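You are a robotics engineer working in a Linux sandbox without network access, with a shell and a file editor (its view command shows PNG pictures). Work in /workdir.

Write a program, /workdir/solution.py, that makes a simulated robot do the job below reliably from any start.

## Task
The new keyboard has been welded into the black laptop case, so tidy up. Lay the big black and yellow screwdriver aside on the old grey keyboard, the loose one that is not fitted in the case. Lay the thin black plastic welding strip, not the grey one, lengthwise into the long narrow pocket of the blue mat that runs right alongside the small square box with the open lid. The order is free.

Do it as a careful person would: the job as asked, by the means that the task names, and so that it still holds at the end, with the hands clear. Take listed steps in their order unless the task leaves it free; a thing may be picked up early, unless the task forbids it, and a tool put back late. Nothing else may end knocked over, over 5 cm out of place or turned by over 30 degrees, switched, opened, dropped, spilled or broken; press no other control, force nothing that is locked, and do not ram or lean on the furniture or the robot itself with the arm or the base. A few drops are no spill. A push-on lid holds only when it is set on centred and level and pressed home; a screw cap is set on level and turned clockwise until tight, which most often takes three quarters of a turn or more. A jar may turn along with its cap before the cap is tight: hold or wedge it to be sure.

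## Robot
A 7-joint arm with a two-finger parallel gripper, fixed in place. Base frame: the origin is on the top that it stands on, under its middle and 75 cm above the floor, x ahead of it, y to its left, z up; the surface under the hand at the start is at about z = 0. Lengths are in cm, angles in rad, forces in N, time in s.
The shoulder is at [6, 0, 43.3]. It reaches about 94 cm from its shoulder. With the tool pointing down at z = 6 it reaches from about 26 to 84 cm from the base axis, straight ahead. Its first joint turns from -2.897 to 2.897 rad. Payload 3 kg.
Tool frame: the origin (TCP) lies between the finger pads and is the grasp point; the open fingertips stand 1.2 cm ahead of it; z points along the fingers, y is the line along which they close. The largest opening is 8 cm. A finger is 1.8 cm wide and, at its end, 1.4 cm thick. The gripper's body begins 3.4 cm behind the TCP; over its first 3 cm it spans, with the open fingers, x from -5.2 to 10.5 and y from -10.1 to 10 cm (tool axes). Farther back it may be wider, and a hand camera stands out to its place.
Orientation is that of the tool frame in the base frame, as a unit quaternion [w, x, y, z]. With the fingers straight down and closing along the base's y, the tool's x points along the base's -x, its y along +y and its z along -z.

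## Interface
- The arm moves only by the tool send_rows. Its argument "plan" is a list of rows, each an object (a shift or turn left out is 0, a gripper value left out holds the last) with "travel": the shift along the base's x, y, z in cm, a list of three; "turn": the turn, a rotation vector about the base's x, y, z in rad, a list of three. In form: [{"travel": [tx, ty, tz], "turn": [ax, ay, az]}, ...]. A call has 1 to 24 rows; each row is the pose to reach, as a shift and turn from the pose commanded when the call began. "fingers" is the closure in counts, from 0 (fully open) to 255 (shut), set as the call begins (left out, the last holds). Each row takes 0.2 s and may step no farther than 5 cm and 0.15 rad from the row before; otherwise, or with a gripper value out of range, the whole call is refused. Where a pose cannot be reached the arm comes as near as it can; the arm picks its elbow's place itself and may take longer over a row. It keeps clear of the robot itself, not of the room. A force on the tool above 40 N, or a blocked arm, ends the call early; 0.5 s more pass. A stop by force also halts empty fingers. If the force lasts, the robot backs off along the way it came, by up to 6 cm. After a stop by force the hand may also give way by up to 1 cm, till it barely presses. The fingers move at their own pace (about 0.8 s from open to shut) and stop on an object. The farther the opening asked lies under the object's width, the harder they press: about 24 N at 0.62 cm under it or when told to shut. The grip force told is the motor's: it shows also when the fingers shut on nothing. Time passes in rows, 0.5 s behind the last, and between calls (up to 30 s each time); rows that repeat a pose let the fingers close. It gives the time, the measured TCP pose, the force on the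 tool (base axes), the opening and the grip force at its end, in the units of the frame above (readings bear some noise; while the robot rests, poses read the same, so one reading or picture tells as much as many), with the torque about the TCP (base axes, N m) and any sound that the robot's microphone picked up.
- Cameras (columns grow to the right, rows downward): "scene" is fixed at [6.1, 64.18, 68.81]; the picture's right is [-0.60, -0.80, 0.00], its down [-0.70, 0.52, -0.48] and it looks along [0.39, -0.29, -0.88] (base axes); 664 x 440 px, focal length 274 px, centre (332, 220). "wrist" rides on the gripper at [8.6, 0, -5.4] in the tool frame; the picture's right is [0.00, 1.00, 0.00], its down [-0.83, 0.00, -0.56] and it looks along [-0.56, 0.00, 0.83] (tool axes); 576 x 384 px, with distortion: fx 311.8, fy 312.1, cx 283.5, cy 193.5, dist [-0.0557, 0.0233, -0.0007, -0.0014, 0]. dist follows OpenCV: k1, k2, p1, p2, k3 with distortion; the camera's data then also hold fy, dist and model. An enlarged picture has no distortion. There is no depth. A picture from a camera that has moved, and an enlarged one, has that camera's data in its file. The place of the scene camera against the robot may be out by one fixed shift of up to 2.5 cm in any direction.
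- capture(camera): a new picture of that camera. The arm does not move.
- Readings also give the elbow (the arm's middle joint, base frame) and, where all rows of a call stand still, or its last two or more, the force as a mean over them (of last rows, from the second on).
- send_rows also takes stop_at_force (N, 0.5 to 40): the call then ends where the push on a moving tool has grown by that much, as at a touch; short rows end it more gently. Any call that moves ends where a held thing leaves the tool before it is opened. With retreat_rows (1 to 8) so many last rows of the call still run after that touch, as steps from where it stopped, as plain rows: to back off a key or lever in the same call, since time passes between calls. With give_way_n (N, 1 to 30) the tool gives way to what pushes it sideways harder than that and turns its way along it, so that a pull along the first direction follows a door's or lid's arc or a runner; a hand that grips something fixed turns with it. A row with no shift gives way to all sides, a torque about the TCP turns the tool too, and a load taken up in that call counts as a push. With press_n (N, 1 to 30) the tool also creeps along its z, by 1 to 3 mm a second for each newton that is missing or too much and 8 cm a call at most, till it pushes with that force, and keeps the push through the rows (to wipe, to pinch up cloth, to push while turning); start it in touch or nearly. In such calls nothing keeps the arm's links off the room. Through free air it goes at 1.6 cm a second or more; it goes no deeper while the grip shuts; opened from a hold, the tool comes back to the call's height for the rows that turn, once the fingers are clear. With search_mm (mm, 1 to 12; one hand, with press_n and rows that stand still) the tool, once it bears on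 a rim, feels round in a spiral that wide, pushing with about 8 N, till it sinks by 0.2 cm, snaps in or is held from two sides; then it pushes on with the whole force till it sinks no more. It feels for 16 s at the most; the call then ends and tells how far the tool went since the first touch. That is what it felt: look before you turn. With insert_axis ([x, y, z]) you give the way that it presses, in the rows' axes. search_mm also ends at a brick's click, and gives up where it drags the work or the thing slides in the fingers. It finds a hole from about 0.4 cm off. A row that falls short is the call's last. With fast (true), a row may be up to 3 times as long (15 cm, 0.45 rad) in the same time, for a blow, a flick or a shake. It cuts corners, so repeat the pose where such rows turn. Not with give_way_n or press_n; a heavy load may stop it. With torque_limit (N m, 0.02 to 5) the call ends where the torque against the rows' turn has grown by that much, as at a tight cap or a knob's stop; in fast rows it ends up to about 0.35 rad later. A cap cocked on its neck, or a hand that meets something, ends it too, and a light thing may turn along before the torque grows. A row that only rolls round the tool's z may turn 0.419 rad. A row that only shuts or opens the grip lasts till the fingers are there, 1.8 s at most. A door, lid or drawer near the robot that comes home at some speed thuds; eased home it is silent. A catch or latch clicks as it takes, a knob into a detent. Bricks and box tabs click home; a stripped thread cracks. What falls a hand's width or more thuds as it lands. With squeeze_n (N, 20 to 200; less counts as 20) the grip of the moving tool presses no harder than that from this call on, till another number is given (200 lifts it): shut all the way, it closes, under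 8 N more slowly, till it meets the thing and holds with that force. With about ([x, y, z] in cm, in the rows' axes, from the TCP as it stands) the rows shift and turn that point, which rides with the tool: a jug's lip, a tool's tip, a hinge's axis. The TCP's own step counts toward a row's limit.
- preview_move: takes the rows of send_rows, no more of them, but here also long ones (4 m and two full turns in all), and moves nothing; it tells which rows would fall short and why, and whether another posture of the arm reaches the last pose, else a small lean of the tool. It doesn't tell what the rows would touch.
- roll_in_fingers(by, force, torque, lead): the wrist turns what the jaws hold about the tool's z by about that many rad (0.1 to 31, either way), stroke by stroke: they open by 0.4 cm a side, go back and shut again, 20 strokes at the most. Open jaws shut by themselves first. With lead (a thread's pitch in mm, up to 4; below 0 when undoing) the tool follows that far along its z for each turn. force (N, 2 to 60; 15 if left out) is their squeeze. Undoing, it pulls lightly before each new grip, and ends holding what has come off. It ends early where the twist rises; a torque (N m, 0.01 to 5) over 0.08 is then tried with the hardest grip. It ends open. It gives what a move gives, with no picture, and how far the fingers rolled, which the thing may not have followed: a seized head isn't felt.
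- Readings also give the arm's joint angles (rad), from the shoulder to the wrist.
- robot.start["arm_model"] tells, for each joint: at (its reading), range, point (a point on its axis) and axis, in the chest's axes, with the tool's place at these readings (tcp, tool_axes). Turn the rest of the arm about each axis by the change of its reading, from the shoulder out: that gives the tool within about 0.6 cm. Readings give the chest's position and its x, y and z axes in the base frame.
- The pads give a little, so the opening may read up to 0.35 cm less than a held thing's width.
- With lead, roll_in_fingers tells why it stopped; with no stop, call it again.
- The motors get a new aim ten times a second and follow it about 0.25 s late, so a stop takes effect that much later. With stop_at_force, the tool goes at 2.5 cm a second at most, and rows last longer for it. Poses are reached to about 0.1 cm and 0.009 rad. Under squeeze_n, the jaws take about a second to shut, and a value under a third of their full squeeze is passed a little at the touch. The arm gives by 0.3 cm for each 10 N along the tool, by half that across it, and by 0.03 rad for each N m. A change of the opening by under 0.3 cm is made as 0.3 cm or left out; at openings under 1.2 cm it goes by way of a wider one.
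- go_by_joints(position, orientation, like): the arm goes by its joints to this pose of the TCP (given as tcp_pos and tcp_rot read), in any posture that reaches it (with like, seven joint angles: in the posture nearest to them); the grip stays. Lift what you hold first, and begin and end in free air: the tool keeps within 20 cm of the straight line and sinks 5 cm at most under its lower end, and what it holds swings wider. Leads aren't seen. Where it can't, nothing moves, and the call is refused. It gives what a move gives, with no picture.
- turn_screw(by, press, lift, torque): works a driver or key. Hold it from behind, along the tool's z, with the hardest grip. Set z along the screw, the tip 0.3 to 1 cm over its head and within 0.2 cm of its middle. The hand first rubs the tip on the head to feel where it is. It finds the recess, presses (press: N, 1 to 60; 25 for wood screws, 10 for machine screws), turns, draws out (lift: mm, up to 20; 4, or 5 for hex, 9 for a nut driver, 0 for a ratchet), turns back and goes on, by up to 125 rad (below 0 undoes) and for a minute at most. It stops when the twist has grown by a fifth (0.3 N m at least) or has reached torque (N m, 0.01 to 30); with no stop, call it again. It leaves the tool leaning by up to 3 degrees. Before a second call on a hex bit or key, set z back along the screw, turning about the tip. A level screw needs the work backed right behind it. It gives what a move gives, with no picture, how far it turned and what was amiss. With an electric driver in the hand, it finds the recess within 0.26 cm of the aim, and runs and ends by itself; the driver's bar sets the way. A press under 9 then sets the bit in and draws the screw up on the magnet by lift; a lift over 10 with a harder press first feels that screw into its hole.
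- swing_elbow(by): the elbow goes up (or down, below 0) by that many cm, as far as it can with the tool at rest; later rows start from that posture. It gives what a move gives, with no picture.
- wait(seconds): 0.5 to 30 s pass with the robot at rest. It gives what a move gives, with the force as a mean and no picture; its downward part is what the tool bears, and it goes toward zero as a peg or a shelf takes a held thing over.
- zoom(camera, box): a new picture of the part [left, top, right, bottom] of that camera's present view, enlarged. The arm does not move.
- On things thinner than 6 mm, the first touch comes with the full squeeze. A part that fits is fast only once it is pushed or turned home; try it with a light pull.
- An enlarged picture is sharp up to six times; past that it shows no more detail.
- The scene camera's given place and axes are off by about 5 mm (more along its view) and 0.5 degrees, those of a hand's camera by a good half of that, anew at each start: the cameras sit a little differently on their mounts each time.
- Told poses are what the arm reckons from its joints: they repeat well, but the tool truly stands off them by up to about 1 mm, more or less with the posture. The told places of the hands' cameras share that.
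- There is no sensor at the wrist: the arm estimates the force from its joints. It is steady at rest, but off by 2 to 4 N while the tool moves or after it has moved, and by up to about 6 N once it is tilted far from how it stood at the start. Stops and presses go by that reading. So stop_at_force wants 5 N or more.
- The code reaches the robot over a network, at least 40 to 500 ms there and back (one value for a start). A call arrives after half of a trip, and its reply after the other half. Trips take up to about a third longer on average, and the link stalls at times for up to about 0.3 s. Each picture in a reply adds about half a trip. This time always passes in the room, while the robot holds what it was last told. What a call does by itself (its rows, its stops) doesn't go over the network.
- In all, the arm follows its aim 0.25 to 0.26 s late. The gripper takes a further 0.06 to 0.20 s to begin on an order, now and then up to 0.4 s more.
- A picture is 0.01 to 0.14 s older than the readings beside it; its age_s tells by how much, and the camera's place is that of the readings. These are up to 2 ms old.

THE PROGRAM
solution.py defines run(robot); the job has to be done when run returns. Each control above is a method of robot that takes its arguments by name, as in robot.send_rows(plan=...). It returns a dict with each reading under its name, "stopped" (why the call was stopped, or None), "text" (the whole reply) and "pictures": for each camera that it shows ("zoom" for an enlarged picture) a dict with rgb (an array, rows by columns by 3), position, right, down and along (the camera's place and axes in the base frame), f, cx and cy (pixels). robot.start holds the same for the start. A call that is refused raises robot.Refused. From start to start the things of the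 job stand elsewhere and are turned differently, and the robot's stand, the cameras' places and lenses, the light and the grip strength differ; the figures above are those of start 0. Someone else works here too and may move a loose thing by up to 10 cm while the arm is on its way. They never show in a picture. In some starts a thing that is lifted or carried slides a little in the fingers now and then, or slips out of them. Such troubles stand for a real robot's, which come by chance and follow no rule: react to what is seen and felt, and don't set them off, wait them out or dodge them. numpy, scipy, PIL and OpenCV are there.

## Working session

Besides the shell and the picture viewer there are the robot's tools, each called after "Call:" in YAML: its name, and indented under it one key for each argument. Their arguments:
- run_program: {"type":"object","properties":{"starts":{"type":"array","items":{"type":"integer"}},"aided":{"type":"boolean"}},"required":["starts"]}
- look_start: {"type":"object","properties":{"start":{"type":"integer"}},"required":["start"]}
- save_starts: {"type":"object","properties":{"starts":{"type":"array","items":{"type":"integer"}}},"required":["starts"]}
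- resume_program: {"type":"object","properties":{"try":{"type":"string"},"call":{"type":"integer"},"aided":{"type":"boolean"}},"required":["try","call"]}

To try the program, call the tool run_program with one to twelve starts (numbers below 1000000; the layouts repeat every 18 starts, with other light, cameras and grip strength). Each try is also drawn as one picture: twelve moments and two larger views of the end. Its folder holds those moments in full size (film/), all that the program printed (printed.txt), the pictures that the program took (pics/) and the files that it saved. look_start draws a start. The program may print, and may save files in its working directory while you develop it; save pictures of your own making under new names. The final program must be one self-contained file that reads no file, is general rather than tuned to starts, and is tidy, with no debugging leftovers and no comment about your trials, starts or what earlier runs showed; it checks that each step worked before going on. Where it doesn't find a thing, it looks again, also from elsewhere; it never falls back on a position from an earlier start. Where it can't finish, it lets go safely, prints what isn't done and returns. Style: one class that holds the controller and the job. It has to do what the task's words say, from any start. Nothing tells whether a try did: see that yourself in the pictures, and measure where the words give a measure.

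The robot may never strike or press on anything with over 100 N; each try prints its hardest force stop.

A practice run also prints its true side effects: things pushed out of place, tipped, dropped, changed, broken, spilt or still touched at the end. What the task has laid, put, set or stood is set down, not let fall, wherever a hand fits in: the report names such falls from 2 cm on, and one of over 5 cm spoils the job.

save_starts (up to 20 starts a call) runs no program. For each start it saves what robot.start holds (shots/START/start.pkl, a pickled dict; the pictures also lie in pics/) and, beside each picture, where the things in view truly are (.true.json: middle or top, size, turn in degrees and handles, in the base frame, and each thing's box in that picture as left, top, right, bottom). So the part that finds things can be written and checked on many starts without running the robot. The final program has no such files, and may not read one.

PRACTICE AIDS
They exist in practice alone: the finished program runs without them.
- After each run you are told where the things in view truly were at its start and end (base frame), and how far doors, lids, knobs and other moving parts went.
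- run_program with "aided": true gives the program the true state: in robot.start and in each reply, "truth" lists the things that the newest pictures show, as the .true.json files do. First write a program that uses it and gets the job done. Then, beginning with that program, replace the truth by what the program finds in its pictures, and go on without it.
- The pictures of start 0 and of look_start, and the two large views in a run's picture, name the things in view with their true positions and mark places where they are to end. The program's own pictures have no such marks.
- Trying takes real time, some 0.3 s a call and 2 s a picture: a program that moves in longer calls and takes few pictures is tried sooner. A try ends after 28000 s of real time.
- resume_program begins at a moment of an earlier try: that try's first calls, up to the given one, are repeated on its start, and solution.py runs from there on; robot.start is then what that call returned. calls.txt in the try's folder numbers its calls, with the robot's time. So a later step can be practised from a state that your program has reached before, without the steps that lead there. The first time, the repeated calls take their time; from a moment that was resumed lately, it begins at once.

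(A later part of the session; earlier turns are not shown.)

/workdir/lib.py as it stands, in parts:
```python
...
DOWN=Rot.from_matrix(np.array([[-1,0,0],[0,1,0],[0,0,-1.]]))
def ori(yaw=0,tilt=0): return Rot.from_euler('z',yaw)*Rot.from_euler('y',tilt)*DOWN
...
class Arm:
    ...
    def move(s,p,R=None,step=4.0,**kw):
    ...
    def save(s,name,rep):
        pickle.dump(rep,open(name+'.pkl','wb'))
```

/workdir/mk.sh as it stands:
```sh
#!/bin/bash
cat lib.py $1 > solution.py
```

Call:
run_program:
  starts: [0]
  aided: true

```text
start 0: the program ran to its end; ended at 19 s after 17 calls; force stops 0; side effects: none; picture: runs/003_start0/film.png
truly, at the start (base frame, cm): big flat screwdriver middle [53.7, 9.0, 2.0], turned -115.0 degrees; old laptop keyboard middle [27.9, 47.7, 0.3], turned 6.0 degrees; black plastic strip middle [37.8, 8.2, 0.7], turned 74.0 degrees; long mat pocket top [36.7, 2.3, 0.2], turned 90.0 degrees; keyboard flat lead end middle [48.0, 23.6, 3.3], turned to -0.0 degrees (shut -25.0, open 150.0); keyboard flat lead middle [53.3, 25.4, 2.8], turned to -0.1 degrees (shut -25.0, open 150.0); pliers middle [55.1, 37.3, 0.8], turned 2.0 degrees; tweezers arm middle [33.0, 19.6, 1.1], turned to -0.0 degrees (shut 0.0, open 3.0); steel pry tool middle [39.6, 14.4, 0.4], turned 88.0 degrees; small screwdriver middle [28.9, 24.5, 1.7], turned -96.0 degrees; steel tweezers middle [33.0, 20.1, 0.6], turned 86.0 degrees; new laptop keyboard middle [49.8, 10.7, 0.6], turned 90.0 degrees; laptop top case middle [52.9, 11.0, 0.6], turned 90.0 degrees; silicone repair mat middle [44.3, 11.7, 0.4], turned 90.0 degrees; grey plastic strip middle [31.8, 9.2, 0.6], turned 83.0 degrees; magnifying glass middle [20.0, 22.0, 0.9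], turned 95.0 degrees
truly, at the end (base frame, cm): big flat screwdriver middle [53.7, 9.0, 2.0], turned -115.0 degrees; old laptop keyboard middle [27.9, 47.7, 0.3], turned 6.0 degrees; black plastic strip middle [37.8, 8.2, 0.7], turned 74.0 degrees; long mat pocket top [36.7, 2.3, 0.2], turned 90.0 degrees; laptop top case middle [52.9, 11.0, 0.6], turned 90.0 degrees; new laptop keyboard middle [49.8, 10.7, 0.6], turned 90.0 degrees; keyboard flat lead middle [53.3, 25.4, 2.8], turned to -0.1 degrees (shut -25.0, open 150.0); keyboard flat lead end middle [48.0, 23.6, 3.3], turned to -0.0 degrees (shut -25.0, open 150.0); silicone repair mat middle [44.3, 11.7, 0.4], turned 90.0 degrees; steel pry tool middle [39.6, 14.4, 0.4], turned 88.0 degrees; plastic chip middle [35.5, 13.4, 0.3], turned 98.0 degrees; green soldering iron middle [53.9, -15.0, 1.4], turned 108.0 degrees; grey plastic strip middle [31.8, 9.2, 0.6], turned 83.0 degrees; tweezers arm middle [33.0, 19.6, 1.1], turned to -0.0 degrees (shut 0.0, open 3.0); steel tweezers middle [33.0, 20.1, 0.6], turned 86.0 degrees; pliers middle [55.1, 37.3, 0.8], turned 2.0 degrees
truly, parts that move: keyboard flat lead end turns from -25 (shut) to 150 (open) degrees: -0 at the start, -0 to -0 on the way, -0 at the end; keyboard flat lead turns from -25 (shut) to 150 (open) degrees: -0.1 at the start, -0.1 to -0.1 on the way, -0.1 at the end; tweezers arm turns from 0 (shut) to 3 (open) degrees: -0 at the start, -0 to -0 on the way, -0 at the end; second parts box lid turns from 0 (shut) to 186 (open) degrees: -0 at the start, -0 to -0 on the way, -0 at the end; first parts box lid turns from 0 (shut) to 186 (open) degrees: -0 at the start, -0 to -0 on the way, -0 at the end; third parts box lid turns from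 0 (shut) to 186 (open) degrees: 185.6 at the start, 185.6 to 185.6 on the way, 185.6 at the end
t 1.9 p [46.02, 10.0, 35.7] cmd [46.06 10.   35.7 ] q [-0.291, 0.001, 0.957, 0.004] F [-0.3, 0.2, 0.6] w 7.99 g 0.1 stop None []
time_s: 1.9
tcp_pos: [46.02, 10.0, 35.7]
tcp_rot: [-0.291, 0.001, 0.957, 0.004]
contact_force: [-0.3, 0.2, 0.6]
torque: [0.07, 0.27, -0.04]
width: 7.99
gripper_force: 0.1
joint angles: [0.353, 0.045, -0.164, 2.18, 0.119, 1.501, 0.143]
elbow: [15.4, 2.02, 74.5]
joints allow a turn about the tool's z of: [1.92, -3.665]
chest position: [-0.01, 0.01, 43.3]
chest axes: [[1.0, 0.0, 0.0], [0.0, 1.0, 0.0], [0.0, 0.0, 1.0]]
taken
t 4.4 p [39.03, 4.94, 12.68] cmd [39.07  5.   12.7 ] q [-0.293, 0.001, 0.956, 0.002] F [0.2, -0.8, 0.7] w 7.99 g 0.1 stop None []
1.97 times; it has an f, cx and cy of its own {'position': array([35.07,  4.99, 22.06]), 'right': array([0.0036, 1.    , 0.0026]), 'down': array([ 1.    , -0.0036,  0.0027]), 'along': array([ 0.0028,  0.0026, -1.    ]), 'f': 613.4, 'cx': 278.1, 'cy': 194.7, 'age_s': 0.052} (384, 576, 3)
t 7.0 p [35.48, 7.01, 9.55] cmd [35.48  7.    9.48] q [0.001, 0.003, 1.0, -0.001] F [-0.2, -0.1, 0.9] w 7.99 g 0.1 stop None []
t 10.7 p [36.53, 4.34, 11.1] cmd [36.55  4.39 11.14] q [-0.001, -0.644, 0.765, 0.0] F [-0.6, -0.3, 0.7] w 7.99 g 0.1 stop None []
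t 12.5 p [36.56, 4.37, 21.14] cmd [36.55  4.39 21.14] q [-0.001, -0.643, 0.766, 0.001] F [-0.7, 0.8, 0.1] w 7.99 g 0.1 stop None []
t 15.7 p [58.13, 9.95, 15.73] cmd [58.07 10.   15.7 ] q [-0.294, 0.003, 0.956, 0.002] F [0.5, -0.3, -0.2] w 7.99 g 0.0 stop None []
t 17.5 p [58.03, 9.96, 16.72] cmd [58.07 10.   16.7 ] q [-0.294, -0.001, 0.956, 0.001] F [-1.0, 0.1, 0.0] w 0.0 g 18.9 stop None []
t 18.5 p [57.99, 9.96, 17.68] cmd [58.07 10.   17.7 ] q [-0.294, -0.001, 0.956, 0.001] F [-1.0, -0.9, 1.0] w 0.0 g 18.7 stop None []
```

```bash
cd /workdir; ls -R runs/003_start0 | head -70; cat runs/003_start0/calls.txt
```

```text
runs/003_start0:
calls.txt
close.pkl
closez.pkl
film
film.png
obl.pkl
obl2z.pkl
oblz.pkl
over.pkl
pics
printed.txt
scz.pkl
sd.pkl
shut.pkl
solution.py

runs/003_start0/film:
00_0s.png
01_0s.png
02_5s.png
03_5s.png
04_5s.png
05_11s.png
06_11s.png
07_16s.png
08_16s.png
09_16s.png
10_19s.png
11_19s.png

runs/003_start0/pics:
000_scene.json
000_scene.png
000_wrist.json
000_wrist.png
002_wrist.json
002_wrist.png
004_wrist.json
004_wrist.png
005_zoom.json
005_zoom.png
008_wrist.json
008_wrist.png
009_zoom.json
009_zoom.png
012_zoom.json
012_zoom.png
015_wrist.json
015_wrist.png
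019_wrist.json
019_wrist.png
020_zoom.json
020_zoom.png
1 1.9 s send_rows
2 2.1 s capture
3 4.4 s send_rows
4 4.7 s capture
5 5.1 s zoom
6 7.0 s send_rows
7 7.2 s capture
8 7.6 s zoom
9 10.7 s send_rows
10 11.0 s zoom
11 12.5 s send_rows
12 15.7 s send_rows
13 15.9 s capture
14 17.5 s send_rows
15 18.5 s send_rows
16 18.8 s capture
17 19.1 s zoom
```

```bash
cd /workdir; cat > mont.py <<'E'
import sys
from PIL import Image
out,cols,scale=sys.argv[1],int(sys.argv[2]),float(sys.argv[3])
ims=[Image.open(f).convert('RGB') for f in sys.argv[4:]]
ims=[im.resize((int(im.width*scale),int(im.height*scale)),Image.LANCZOS) for im in ims]
w=max(i.width for i in ims);h=max(i.height for i in ims)
M=Image.new('RGB',(cols*w,h*((len(ims)+cols-1)//cols)))
for i,im in enumerate(ims): M.paste(im,((i%cols)*w,(i//cols)*h))
M.save(out)
E
P=runs/003_start0/pics; python3 mont.py pics/a.png 2 1.6 $P/002_wrist.png $P/004_wrist.png $P/005_zoom.png $P/008_wrist.png;  python3 mont.py pics/b.png 2 1.6 $P/009_zoom.png $P/012_zoom.png $P/015_wrist.png $P/019_wrist.png
```

```text
(no output)
```

View /workdir/pics/a.png

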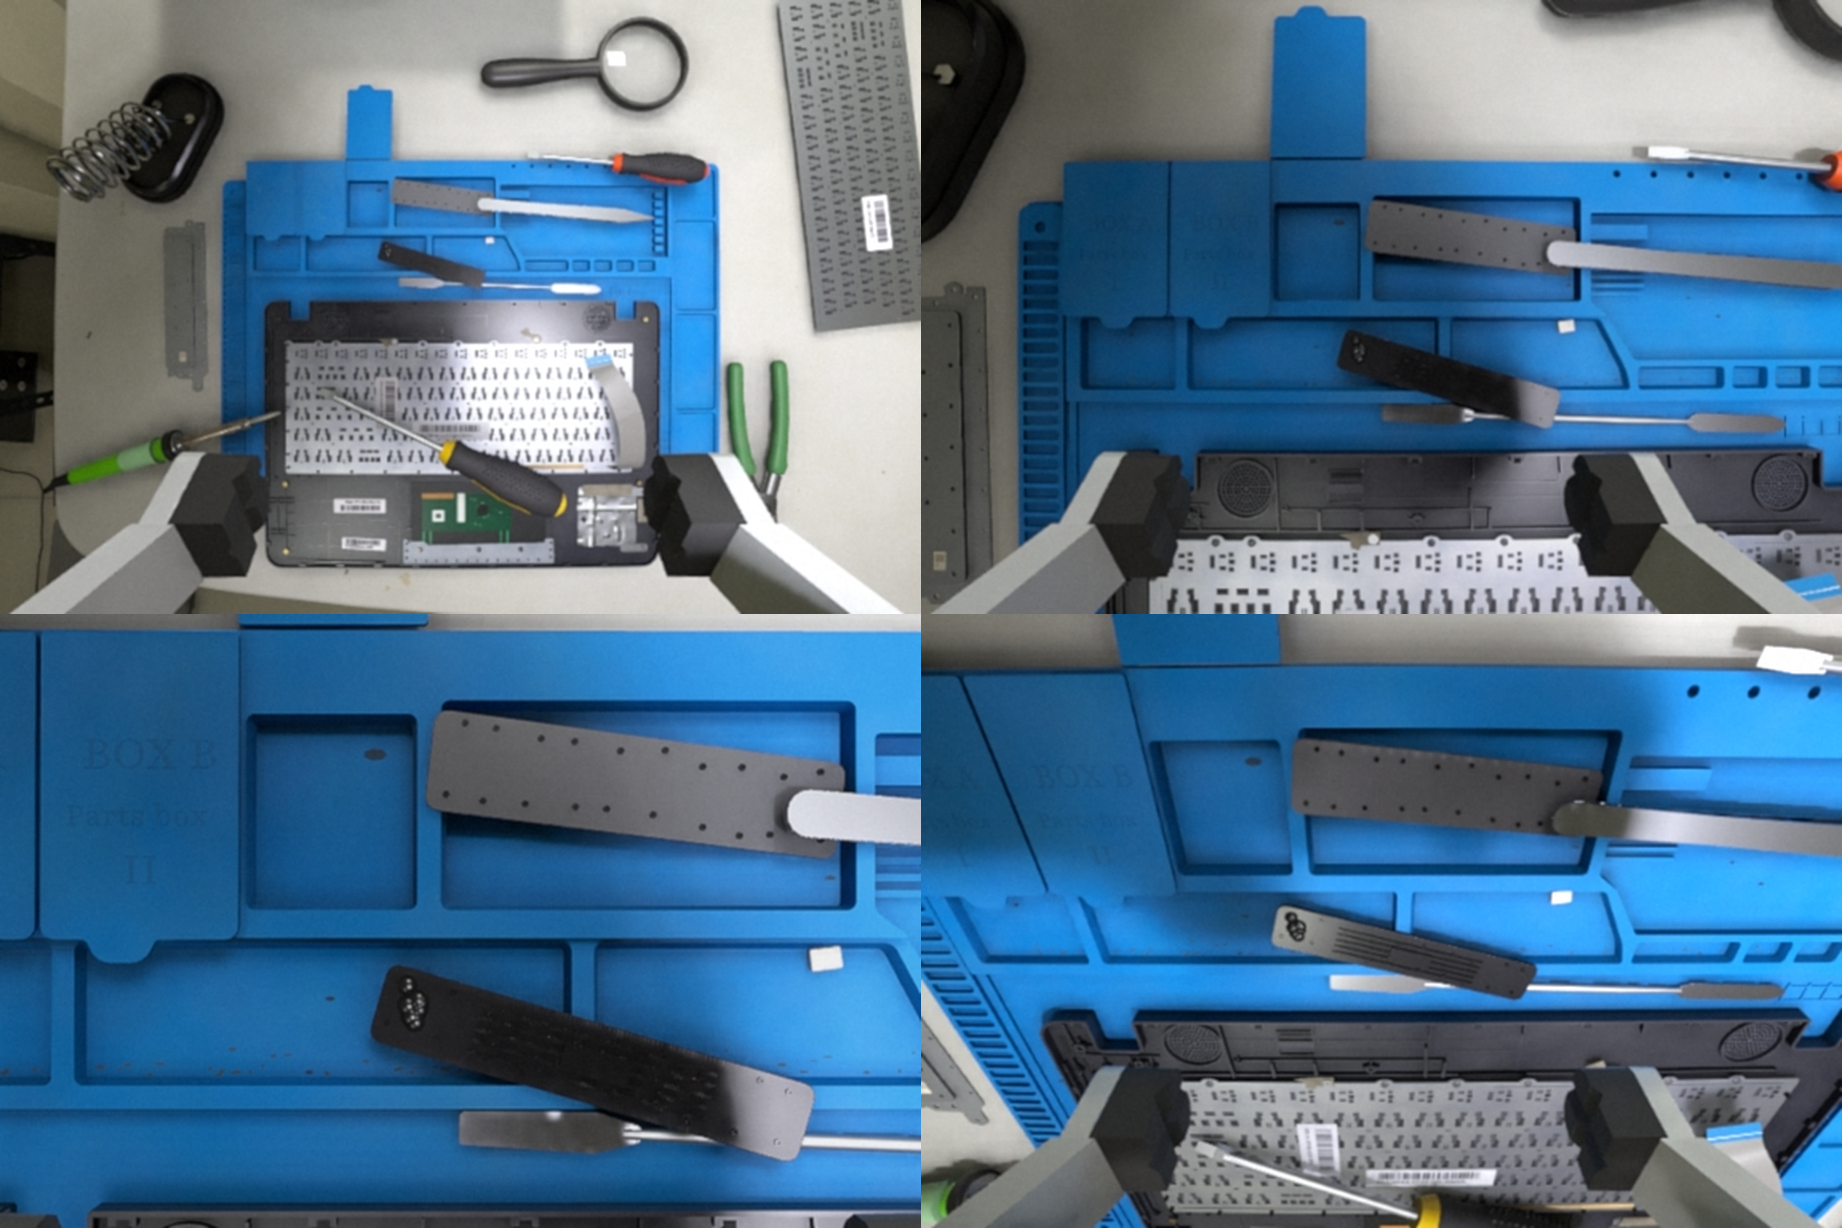

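View /workdir/pics/b.png

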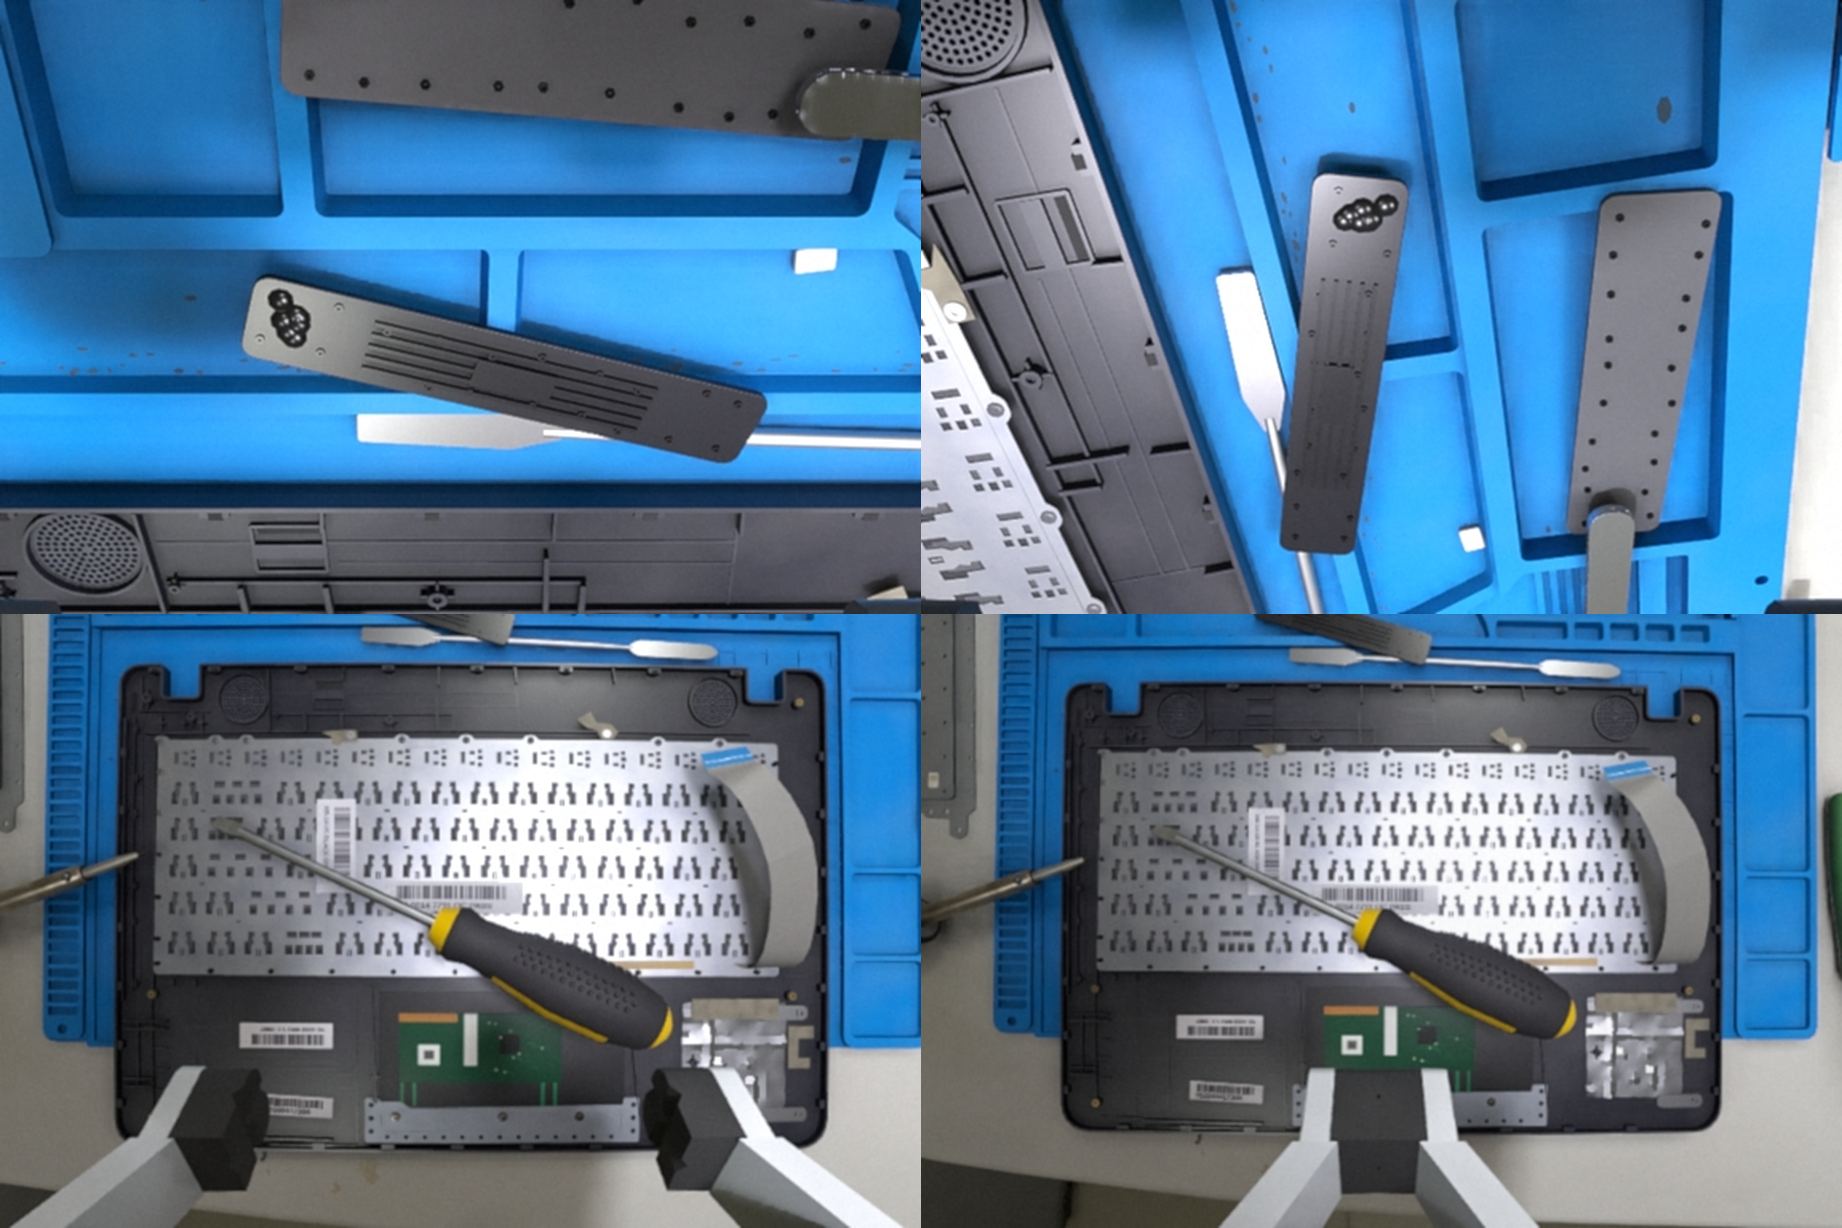

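```bash
cd /workdir; cat > e2.py <<'E'
def proj(c,P):
    d=np.array(P)-c['position']; z=d@c['along']
    return np.array([c['cx']+c['f']*(d@c['right'])/z,c['cy']+c['f']*(d@c['down'])/z])
def run(robot):
    a=Arm(robot)
    sc=robot.start['pictures']['scene']
    def z(name,half=45):
        u,v=proj(sc,a.p)
        r=robot.zoom(camera='scene',box=[int(u-half*1.5),int(v-half),int(u+half*1.5),int(v+half)]); a.save(name,r)
    a.move([34,46,50],ori(-0.64,0.6),fingers=150); z('f1')
    a.move([34,46,50],ori(0.9,0.0)); z('f2')
    a.move([34,46,50],ori(-0.64,1.6)); z('f3')
    a.move([34,46,50],ori(-0.64,-0.6)); z('f4')
    a.move([34,10,30],ori(0,0))
    a.move([34,10,12],ori(0,0.6),fingers=0)
    r=robot.zoom(camera='wrist',box=[60,260,246,384]); a.save('wl',r)
    for f in (100,160,175,190,200,220):
        a.move(a.p,fingers=f); a.move(a.p,fingers=f)
    a.move(a.p,fingers=175); a.move(a.p,fingers=175)
    r=robot.zoom(camera='wrist',box=[170,234,396,384]); a.save('wm',r)
E
./mk.sh e2.py
```

```text
(no output)
```

Call:
run_program:
  starts: [0]

```text
start 0: the program ran to its end; ended at 28 s after 26 calls; force stops 0; side effects: none; picture: runs/004_start0/film.png
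truly, at the start (base frame, cm): big flat screwdriver middle [53.7, 9.0, 2.0], turned -115.0 degrees; old laptop keyboard middle [27.9, 47.7, 0.3], turned 6.0 degrees; black plastic strip middle [37.8, 8.2, 0.7], turned 74.0 degrees; long mat pocket top [36.7, 2.3, 0.2], turned 90.0 degrees; keyboard flat lead end middle [48.0, 23.6, 3.3], turned to -0.0 degrees (shut -25.0, open 150.0); keyboard flat lead middle [53.3, 25.4, 2.8], turned to -0.1 degrees (shut -25.0, open 150.0); pliers middle [55.1, 37.3, 0.8], turned 2.0 degrees; tweezers arm middle [33.0, 19.6, 1.1], turned to -0.0 degrees (shut 0.0, open 3.0); steel pry tool middle [39.6, 14.4, 0.4], turned 88.0 degrees; small screwdriver middle [28.9, 24.5, 1.7], turned -96.0 degrees; steel tweezers middle [33.0, 20.1, 0.6], turned 86.0 degrees; new laptop keyboard middle [49.8, 10.7, 0.6], turned 90.0 degrees; laptop top case middle [52.9, 11.0, 0.6], turned 90.0 degrees; silicone repair mat middle [44.3, 11.7, 0.4], turned 90.0 degrees; grey plastic strip middle [31.8, 9.2, 0.6], turned 83.0 degrees; magnifying glass middle [20.0, 22.0, 0.9], turned 95.0 degrees
truly, at the end (base frame, cm): big flat screwdriver middle [53.7, 9.0, 2.0], turned -115.0 degrees; old laptop keyboard middle [27.9, 47.7, 0.3], turned 6.0 degrees; black plastic strip middle [37.8, 8.2, 0.7], turned 74.0 degrees; long mat pocket top [36.7, 2.3, 0.2], turned 90.0 degrees; grey plastic strip middle [31.8, 9.2, 0.6], turned 83.0 degrees; plastic chip middle [35.5, 13.4, 0.3], turned 98.0 degrees; steel pry tool middle [39.6, 14.4, 0.4], turned 88.0 degrees; silicone repair mat middle [44.3, 11.7, 0.4], turned 90.0 degrees; tweezers arm middle [33.0, 19.6, 1.1], turned to -0.0 degrees (shut 0.0, open 3.0); steel tweezers middle [33.0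, 20.1, 0.6], turned 86.0 degrees; second parts box lid middle [32.0, -1.6, 0.9], turned to -0.0 degrees (shut 0.0, open 186.0); third parts box lid middle [25.0, 2.5, 0.5], turned to 185.6 degrees (shut 0.0, open 186.0); first parts box lid middle [32.0, -6.1, 0.9], turned to -0.0 degrees (shut 0.0, open 186.0); small screwdriver middle [28.9, 24.5, 1.7], turned -96.0 degrees; new laptop keyboard middle [49.8, 10.7, 0.6], turned 90.0 degrees; keyboard flat lead end middle [48.0, 23.6, 3.3], turned to -0.0 degrees (shut -25.0, open 150.0)
truly, parts that move: keyboard flat lead end turns from -25 (shut) to 150 (open) degrees: -0 at the start, -0 to -0 on the way, -0 at the end; keyboard flat lead turns from -25 (shut) to 150 (open) degrees: -0.1 at the start, -0.1 to -0.1 on the way, -0.1 at the end; tweezers arm turns from 0 (shut) to 3 (open) degrees: -0 at the start, -0 to -0 on the way, -0 at the end; second parts box lid turns from 0 (shut) to 186 (open) degrees: -0 at the start, -0 to -0 on the way, -0 at the end; third parts box lid turns from 0 (shut) to 186 (open) degrees: 185.6 at the start, 185.6 to 185.6 on the way, 185.6 at the end; first parts box lid turns from 0 (shut) to 186 (open) degrees: -0 at the start, -0 to -0 on the way, -0 at the end
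0.0 stop stopped in row 3: the arm was blocked; the commanded pose is now the measured one []
t 5.1 p [37.19, 41.27, 43.3] cmd [37.19 41.27 43.3 ] q [-0.2, 0.169, 0.963, 0.057] F [-1.4, -1.3, 0.9] w 3.3 g 0.0 stop stopped in row 2: the arm was blocked; the commanded pose is now the measured one []
t 6.6 p [37.17, 41.31, 43.36] cmd [37.17 41.31 43.36] q [-0.186, 0.176, 0.965, 0.051] F [0.3, 1.0, 0.1] w 3.3 g 0.1 stop stopped in row 2: the arm was blocked; the commanded pose is now the measured one []
t 9.6 p [33.86, 9.99, 30.01] cmd [34. 10. 30.] q [0.001, 0.0, 1.0, 0.001] F [-1.0, 1.3, 0.3] w 3.3 g 0.1 stop None []
t 11.5 p [33.89, 10.01, 11.96] cmd [34. 10. 12.] q [-0.296, -0.002, 0.955, -0.001] F [-0.5, -1.1, 1.1] w 7.96 g 0.1 stop None []
t 13.3 p [33.89, 10.0, 11.98] cmd [34. 10. 12.] q [-0.295, -0.001, 0.956, 0.0] F [-0.4, -0.8, 1.1] w 4.86 g 0.0 stop None []
t 14.3 p [33.9, 10.0, 11.98] cmd [34. 10. 12.] q [-0.295, -0.001, 0.956, 0.0] F [-0.4, -0.9, 1.1] w 4.86 g 0.1 stop None []
t 15.6 p [33.89, 10.0, 11.98] cmd [34. 10. 12.] q [-0.295, -0.001, 0.956, 0.0] F [-0.4, -0.9, 1.1] w 2.96 g 0.0 stop None []
t 16.6 p [33.9, 10.0, 11.98] cmd [34. 10. 12.] q [-0.295, -0.001, 0.956, 0.0] F [-0.4, -1.0, 1.1] w 2.96 g 0.0 stop None []
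t 17.8 p [33.89, 10.0, 11.97] cmd [34. 10. 12.] q [-0.295, -0.001, 0.956, 0.0] F [-0.4, -0.9, 1.1] w 2.55 g 0.0 stop None []
t 18.7 p [33.89, 10.0, 11.97] cmd [34. 10. 12.] q [-0.295, -0.001, 0.956, 0.0] F [-0.4, -0.9, 0.9] w 2.55 g 0.0 stop None []
t 19.7 p [33.89, 10.0, 11.97] cmd [34. 10. 12.] q [-0.295, -0.001, 0.956, 0.0] F [-0.3, -0.9, 1.0] w 2.07 g 0.0 stop None []
t 20.7 p [33.89, 10.0, 11.97] cmd [34. 10. 12.] q [-0.295, -0.001, 0.956, 0.0] F [-0.4, -0.9, 1.0] w 2.07 g 0.1 stop None []
t 22.1 p [33.89, 10.0, 11.97] cmd [34. 10. 12.] q [-0.295, -0.001, 0.956, 0.0] F [-0.4, -0.9, 1.1] w 1.77 g 0.0 stop None []
t 23.1 p [33.89, 10.0, 11.97] cmd [34. 10. 12.] q [-0.295, -0.001, 0.956, 0.0] F [-0.4, -1.0, 1.0] w 1.77 g 0.1 stop None []
t 24.3 p [33.89, 10.0, 11.96] cmd [34. 10. 12.] q [-0.295, -0.001, 0.956, 0.0] F [-0.4, -1.0, 1.0] w 1.05 g 0.1 stop None []
t 25.2 p [33.89, 10.0, 11.96] cmd [34. 10. 12.] q [-0.295, -0.001, 0.956, 0.0] F [-0.3, -0.9, 1.0] w 1.05 g 0.1 stop None []
t 26.4 p [33.89, 10.0, 11.96] cmd [34. 10. 12.] q [-0.295, -0.001, 0.956, 0.0] F [-0.3, -0.9, 1.1] w 2.55 g 0.1 stop None []
t 27.4 p [33.89, 10.0, 11.96] cmd [34. 10. 12.] q [-0.295, -0.001, 0.956, 0.0] F [-0.4, -0.9, 1.0] w 2.55 g 0.0 stop None []
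```

```bash
cd /workdir; head -3 runs/004_start0/printed.txt; P=runs/004_start0/pics; ls $P | grep png; python3 mont.py pics/a.png 3 1.0 $P/*zoom.png
```

```text
t 2.1 p [37.69, 40.96, 43.14] cmd [37.69 40.96 43.14] q [-0.202, 0.219, 0.953, 0.062] F [0.4, 0.4, 0.4] w 3.3 g 0.1 stop stopped in row 8: the arm was blocked; the commanded pose is now the measured one []
t 3.7 p [37.28, 41.18, 43.25] cmd [37.28 41.18 43.25] q [-0.193, 0.167, 0.965, 0.053] F [-0.1, 0.9, 0.5] w 3.3 g 0.0 stop stopped in row 3: the arm was blocked; the commanded pose is now the measured one []
t 5.1 p [37.19, 41.27, 43.3] cmd [37.19 41.27 43.3 ] q [-0.2, 0.169, 0.963, 0.057] F [-1.4, -1.3, 0.9] w 3.3 g 0.0 stop stopped in row 2: the arm was blocked; the commanded pose is now the measured one []
000_scene.png
000_wrist.png
002_zoom.png
004_zoom.png
007_zoom.png
009_zoom.png
013_zoom.png
031_zoom.png
```

View /workdir/runs/004_start0/film.png

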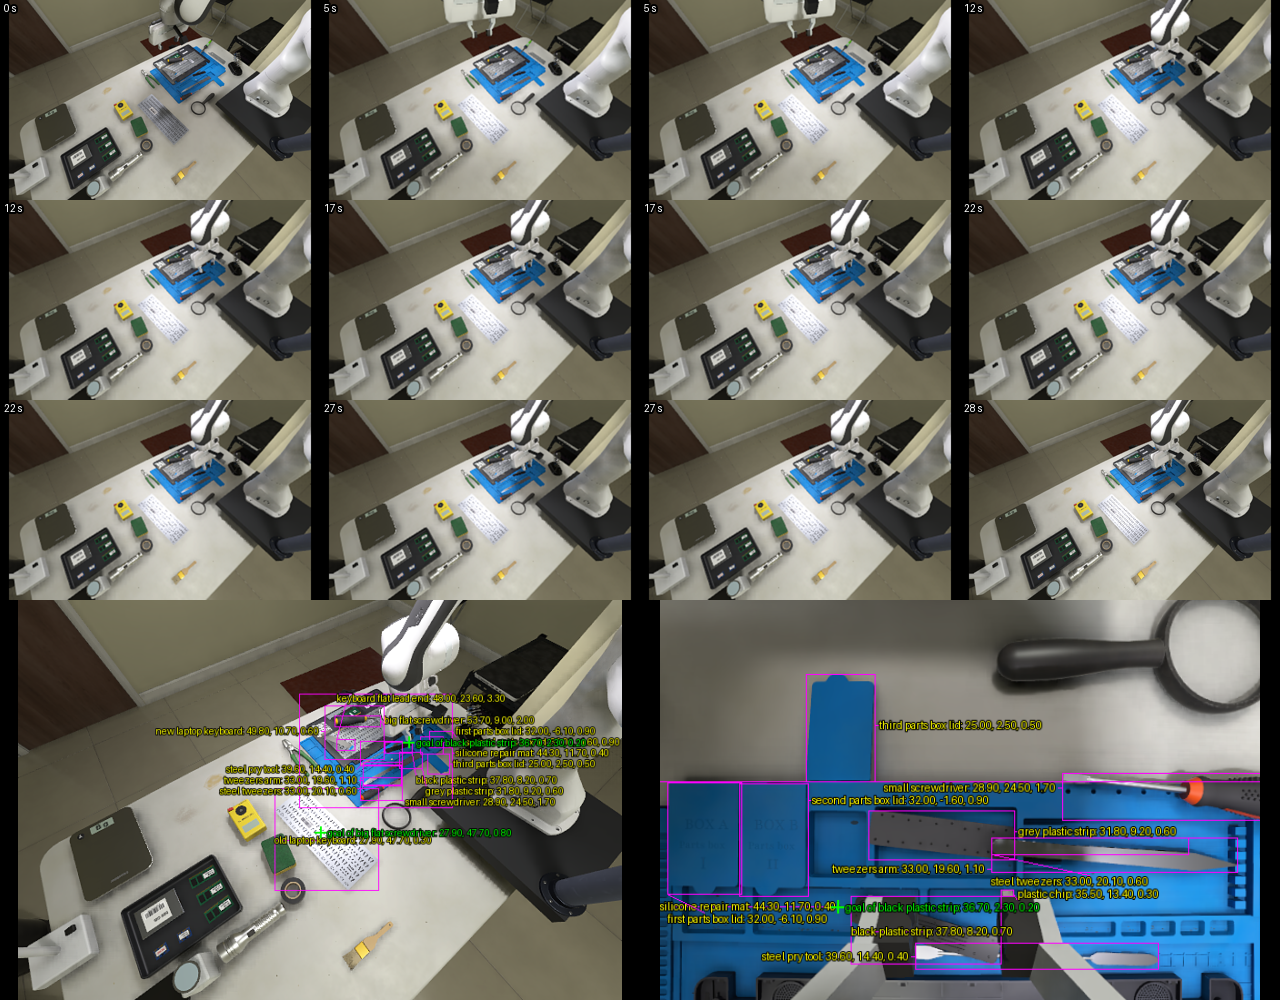

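View /workdir/pics/a.png

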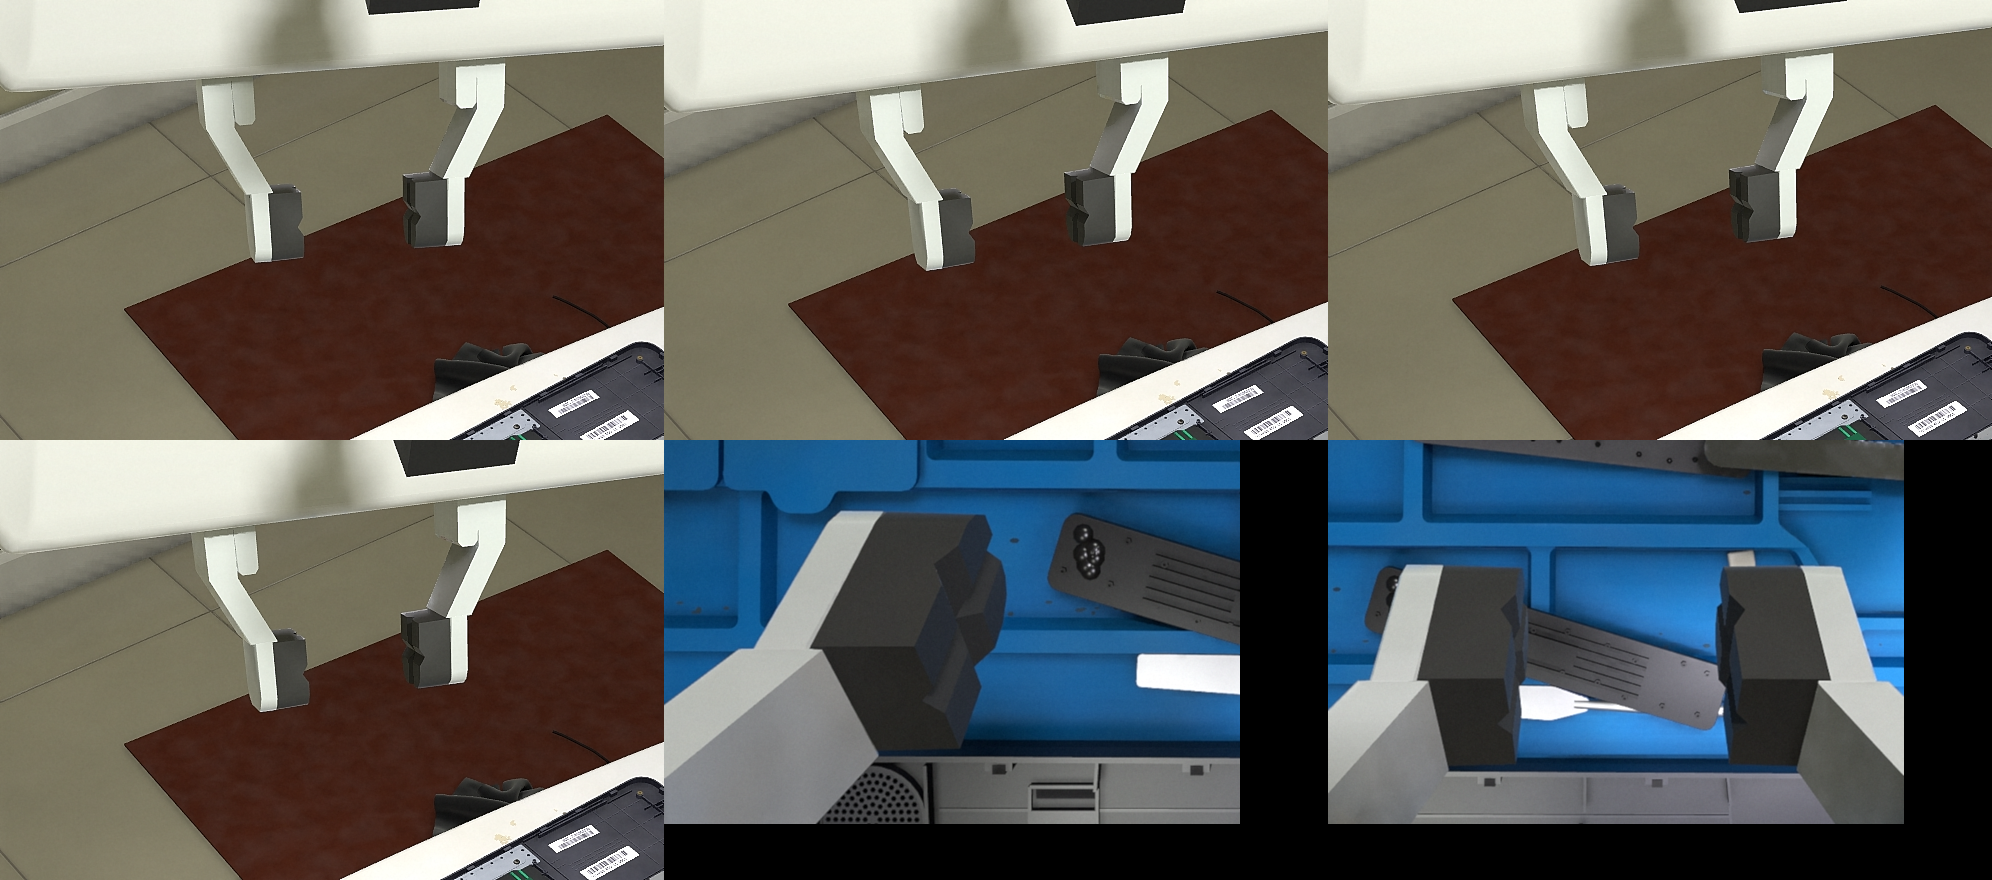

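```bash
cd /workdir; cat > e3.py <<'E'
def run(robot):
    a=Arm(robot)
    a.move([50,5,25],ori(0,0))
    print(robot.preview_move(plan=[{'travel':[-16,41,25],'turn':(ori(-0.64,0.6)*DOWN.inv()).as_rotvec().tolist()}])['text'])
    a.move([55,5,25],ori(1.57,0))
    a.move([55,10,25],ori(1.57,-1.2))
    r=robot.capture(camera='wrist'); a.save('up1',r)
    a.move([55,10,25],ori(1.57,-1.6))
    r=robot.capture(camera='wrist'); a.save('up2',r)
    a.move([50,15,25],ori(2.2,-1.5))
    r=robot.capture(camera='wrist'); a.save('up3',r)
    r=robot.capture(camera='scene'); a.save('up4',r)
E
./mk.sh e3.py
```

```text
(no output)
```

Call:
run_program:
  starts: [0]
  aided: true

```text
start 0: the program ran to its end; ended at 14 s after 10 calls; force stops 0; side effects: none; picture: runs/005_start0/film.png
truly, at the start (base frame, cm): big flat screwdriver middle [53.7, 9.0, 2.0], turned -115.0 degrees; old laptop keyboard middle [27.9, 47.7, 0.3], turned 6.0 degrees; black plastic strip middle [37.8, 8.2, 0.7], turned 74.0 degrees; long mat pocket top [36.7, 2.3, 0.2], turned 90.0 degrees; keyboard flat lead end middle [48.0, 23.6, 3.3], turned to -0.0 degrees (shut -25.0, open 150.0); keyboard flat lead middle [53.3, 25.4, 2.8], turned to -0.1 degrees (shut -25.0, open 150.0); pliers middle [55.1, 37.3, 0.8], turned 2.0 degrees; tweezers arm middle [33.0, 19.6, 1.1], turned to -0.0 degrees (shut 0.0, open 3.0); steel pry tool middle [39.6, 14.4, 0.4], turned 88.0 degrees; small screwdriver middle [28.9, 24.5, 1.7], turned -96.0 degrees; steel tweezers middle [33.0, 20.1, 0.6], turned 86.0 degrees; new laptop keyboard middle [49.8, 10.7, 0.6], turned 90.0 degrees; laptop top case middle [52.9, 11.0, 0.6], turned 90.0 degrees; silicone repair mat middle [44.3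, 11.7, 0.4], turned 90.0 degrees; grey plastic strip middle [31.8, 9.2, 0.6], turned 83.0 degrees; magnifying glass middle [20.0, 22.0, 0.9], turned 95.0 degrees
truly, at the end (base frame, cm): big flat screwdriver middle [53.7, 9.0, 2.0], turned -115.0 degrees; old laptop keyboard middle [27.9, 47.7, 0.3], turned 6.0 degrees; black plastic strip middle [37.8, 8.2, 0.7], turned 74.0 degrees; long mat pocket top [36.7, 2.3, 0.2], turned 90.0 degrees; keyboard flat lead end middle [48.0, 23.6, 3.3], turned to -0.0 degrees (shut -25.0, open 150.0); keyboard flat lead middle [53.3, 25.4, 2.8], turned to -0.1 degrees (shut -25.0, open 150.0); new laptop keyboard middle [49.8, 10.7, 0.6], turned 90.0 degrees; laptop top case middle [52.9, 11.0, 0.6], turned 90.0 degrees; silicone repair mat middle [44.3, 11.7, 0.4], turned 90.0 degrees; steel pry tool middle [39.6, 14.4, 0.4], turned 88.0 degrees; tweezers arm middle [33.0, 19.6, 1.1], turned to -0.0 degrees (shut 0.0, open 3.0); steel tweezers middle [33.0, 20.1, 0.6], turned 86.0 degrees; grey plastic strip middle [31.8, 9.2, 0.6], turned 83.0 degrees; pliers middle [55.1, 37.3, 0.8], turned 2.0 degrees; small screwdriver middle [28.9, 24.5, 1.7], turned -96.0 degrees; second parts box lid middle [32.0, -1.6, 0.9], turned to -0.0 degrees (shut 0.0, open 186.0)
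truly, parts that move: keyboard flat lead end turns from -25 (shut) to 150 (open) degrees: -0 at the start, -0 to -0 on the way, -0 at the end; keyboard flat lead turns from -25 (shut) to 150 (open) degrees: -0.1 at the start, -0.1 to -0.1 on the way, -0.1 at the end; tweezers arm turns from 0 (shut) to 3 (open) degrees: -0 at the start, -0 to -0 on the way, -0 at the end; second parts box lid turns from 0 (shut) to 186 (open) degrees: -0 at the start, -0 to -0 on the way, -0 at the end; first parts box lid turns from 0 (shut) to 186 (open) degrees: -0 at the start, -0 to -0 on the way, -0 at the end
t 2.2 p [50.01, 4.91, 25.0] cmd [50.  5. 25.] q [0.001, 0.001, 1.0, 0.001] F [-1.2, 0.2, 0.1] w 7.99 g 0.0 stop None []
every row is in reach
t 5.8 p [55.01, 5.01, 25.02] cmd [55.  5. 25.] q [0.001, 0.707, -0.707, -0.001] F [0.8, -0.7, 0.3] w 7.99 g 0.1 stop None []
t 8.6 p [55.04, 9.96, 25.08] cmd [55. 10. 25.] q [-0.398, 0.584, -0.583, -0.4] F [0.9, 1.9, 0.9] w 7.99 g 0.0 stop None []
t 10.6 p [54.97, 9.95, 24.97] cmd [55. 10. 25.] q [0.508, -0.492, 0.494, 0.506] F [0.1, -0.7, 1.9] w 7.99 g 0.1 stop None []
t 12.7 p [49.95, 14.92, 24.93] cmd [50. 15. 25.] q [-0.308, 0.652, -0.331, -0.608] F [-0.7, -0.5, 2.4] w 7.99 g 0.0 stop None []
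```

```bash
cd /workdir; P=runs/005_start0/pics; python3 mont.py pics/a.png 2 1.0 $(ls $P/*png | tail -4)
```

```text
(no output)
```

View /workdir/pics/a.png

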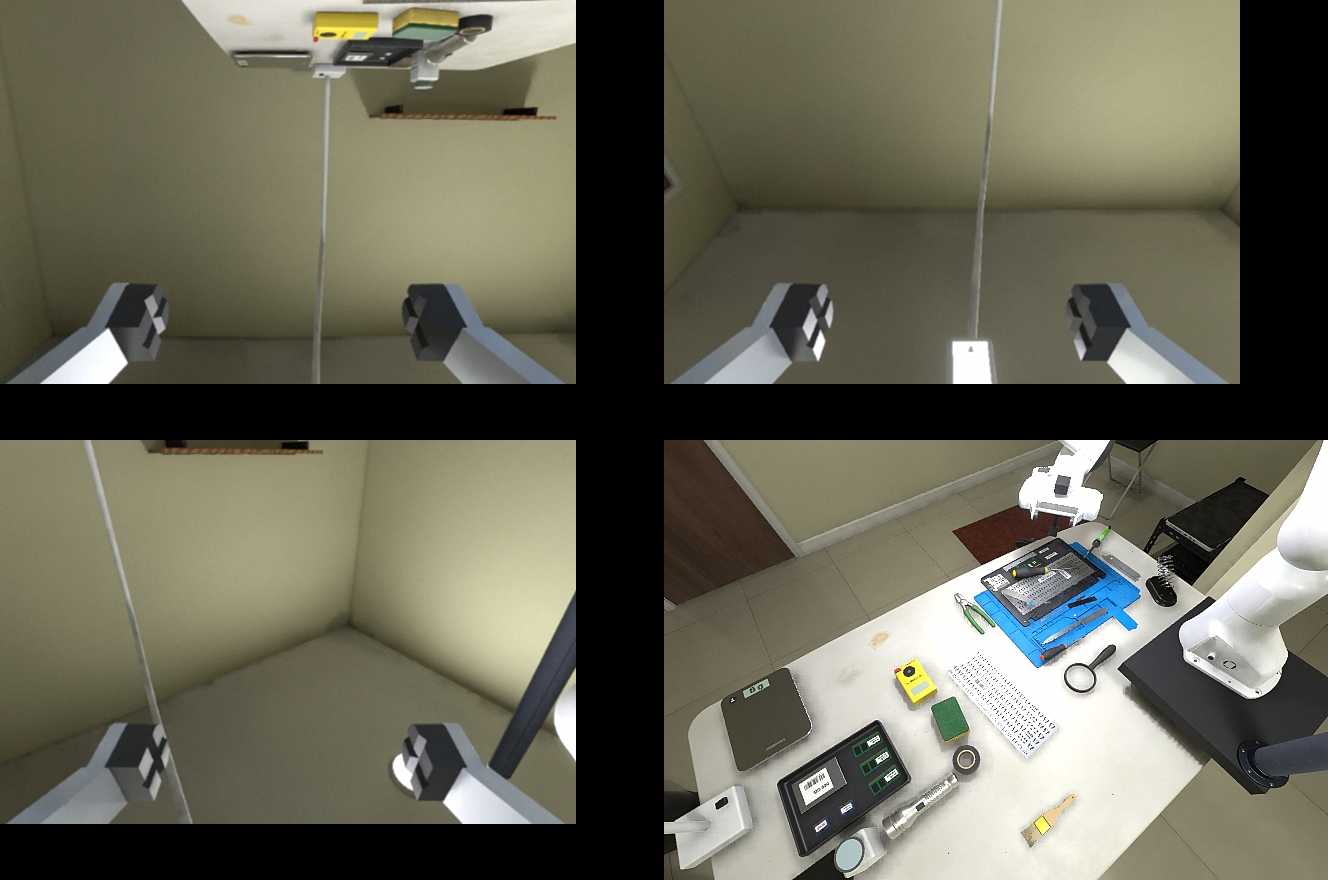

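```bash
cd /workdir; cat > t.py <<'E'
import pickle,numpy as np
def cam(n): return pickle.load(open(f'runs/005_start0/{n}.pkl','rb'))['pictures']['wrist']
def ray(c,u,v): return c['along']+c['right']*(u-c['cx'])/c['f']+c['down']*(v-c['cy'])/c['f']
c2,c3=cam('up2'),cam('up3')
n=np.cross(ray(c3,90,0),ray(c3,187,383))
for uv in [(309,338),(315,250),(322,150),(306,383),(288,343),(325,343)]:
    d=ray(c2,*uv); t=((c3['position']-c2['position'])@n)/(d@n); print(uv,(c2['position']+t*d).round(1), d.round(2), c2['position'])
E
python3 t.py
```

```text
(309, 338) [50.7 35.  70. ] [-0.08  0.54  0.96] [55.12  4.8  16.3 ]
(315, 250) [ 35.3 148.4 165.1] [-0.1   0.71  0.73] [55.12  4.8  16.3 ]
(322, 150) [ 68.4 -95.  -36.4] [-0.12  0.89  0.47] [55.12  4.8  16.3 ]
(306, 383) [52.3 23.2 59.7] [-0.07  0.46  1.08] [55.12  4.8  16.3 ]
(288, 343) [55.3 -1.8  4.1] [-0.01  0.53  0.97] [55.12  4.8  16.3 ]
(325, 343) [53.8 10.3 26.4] [-0.13  0.53  0.97] [55.12  4.8  16.3 ]
```

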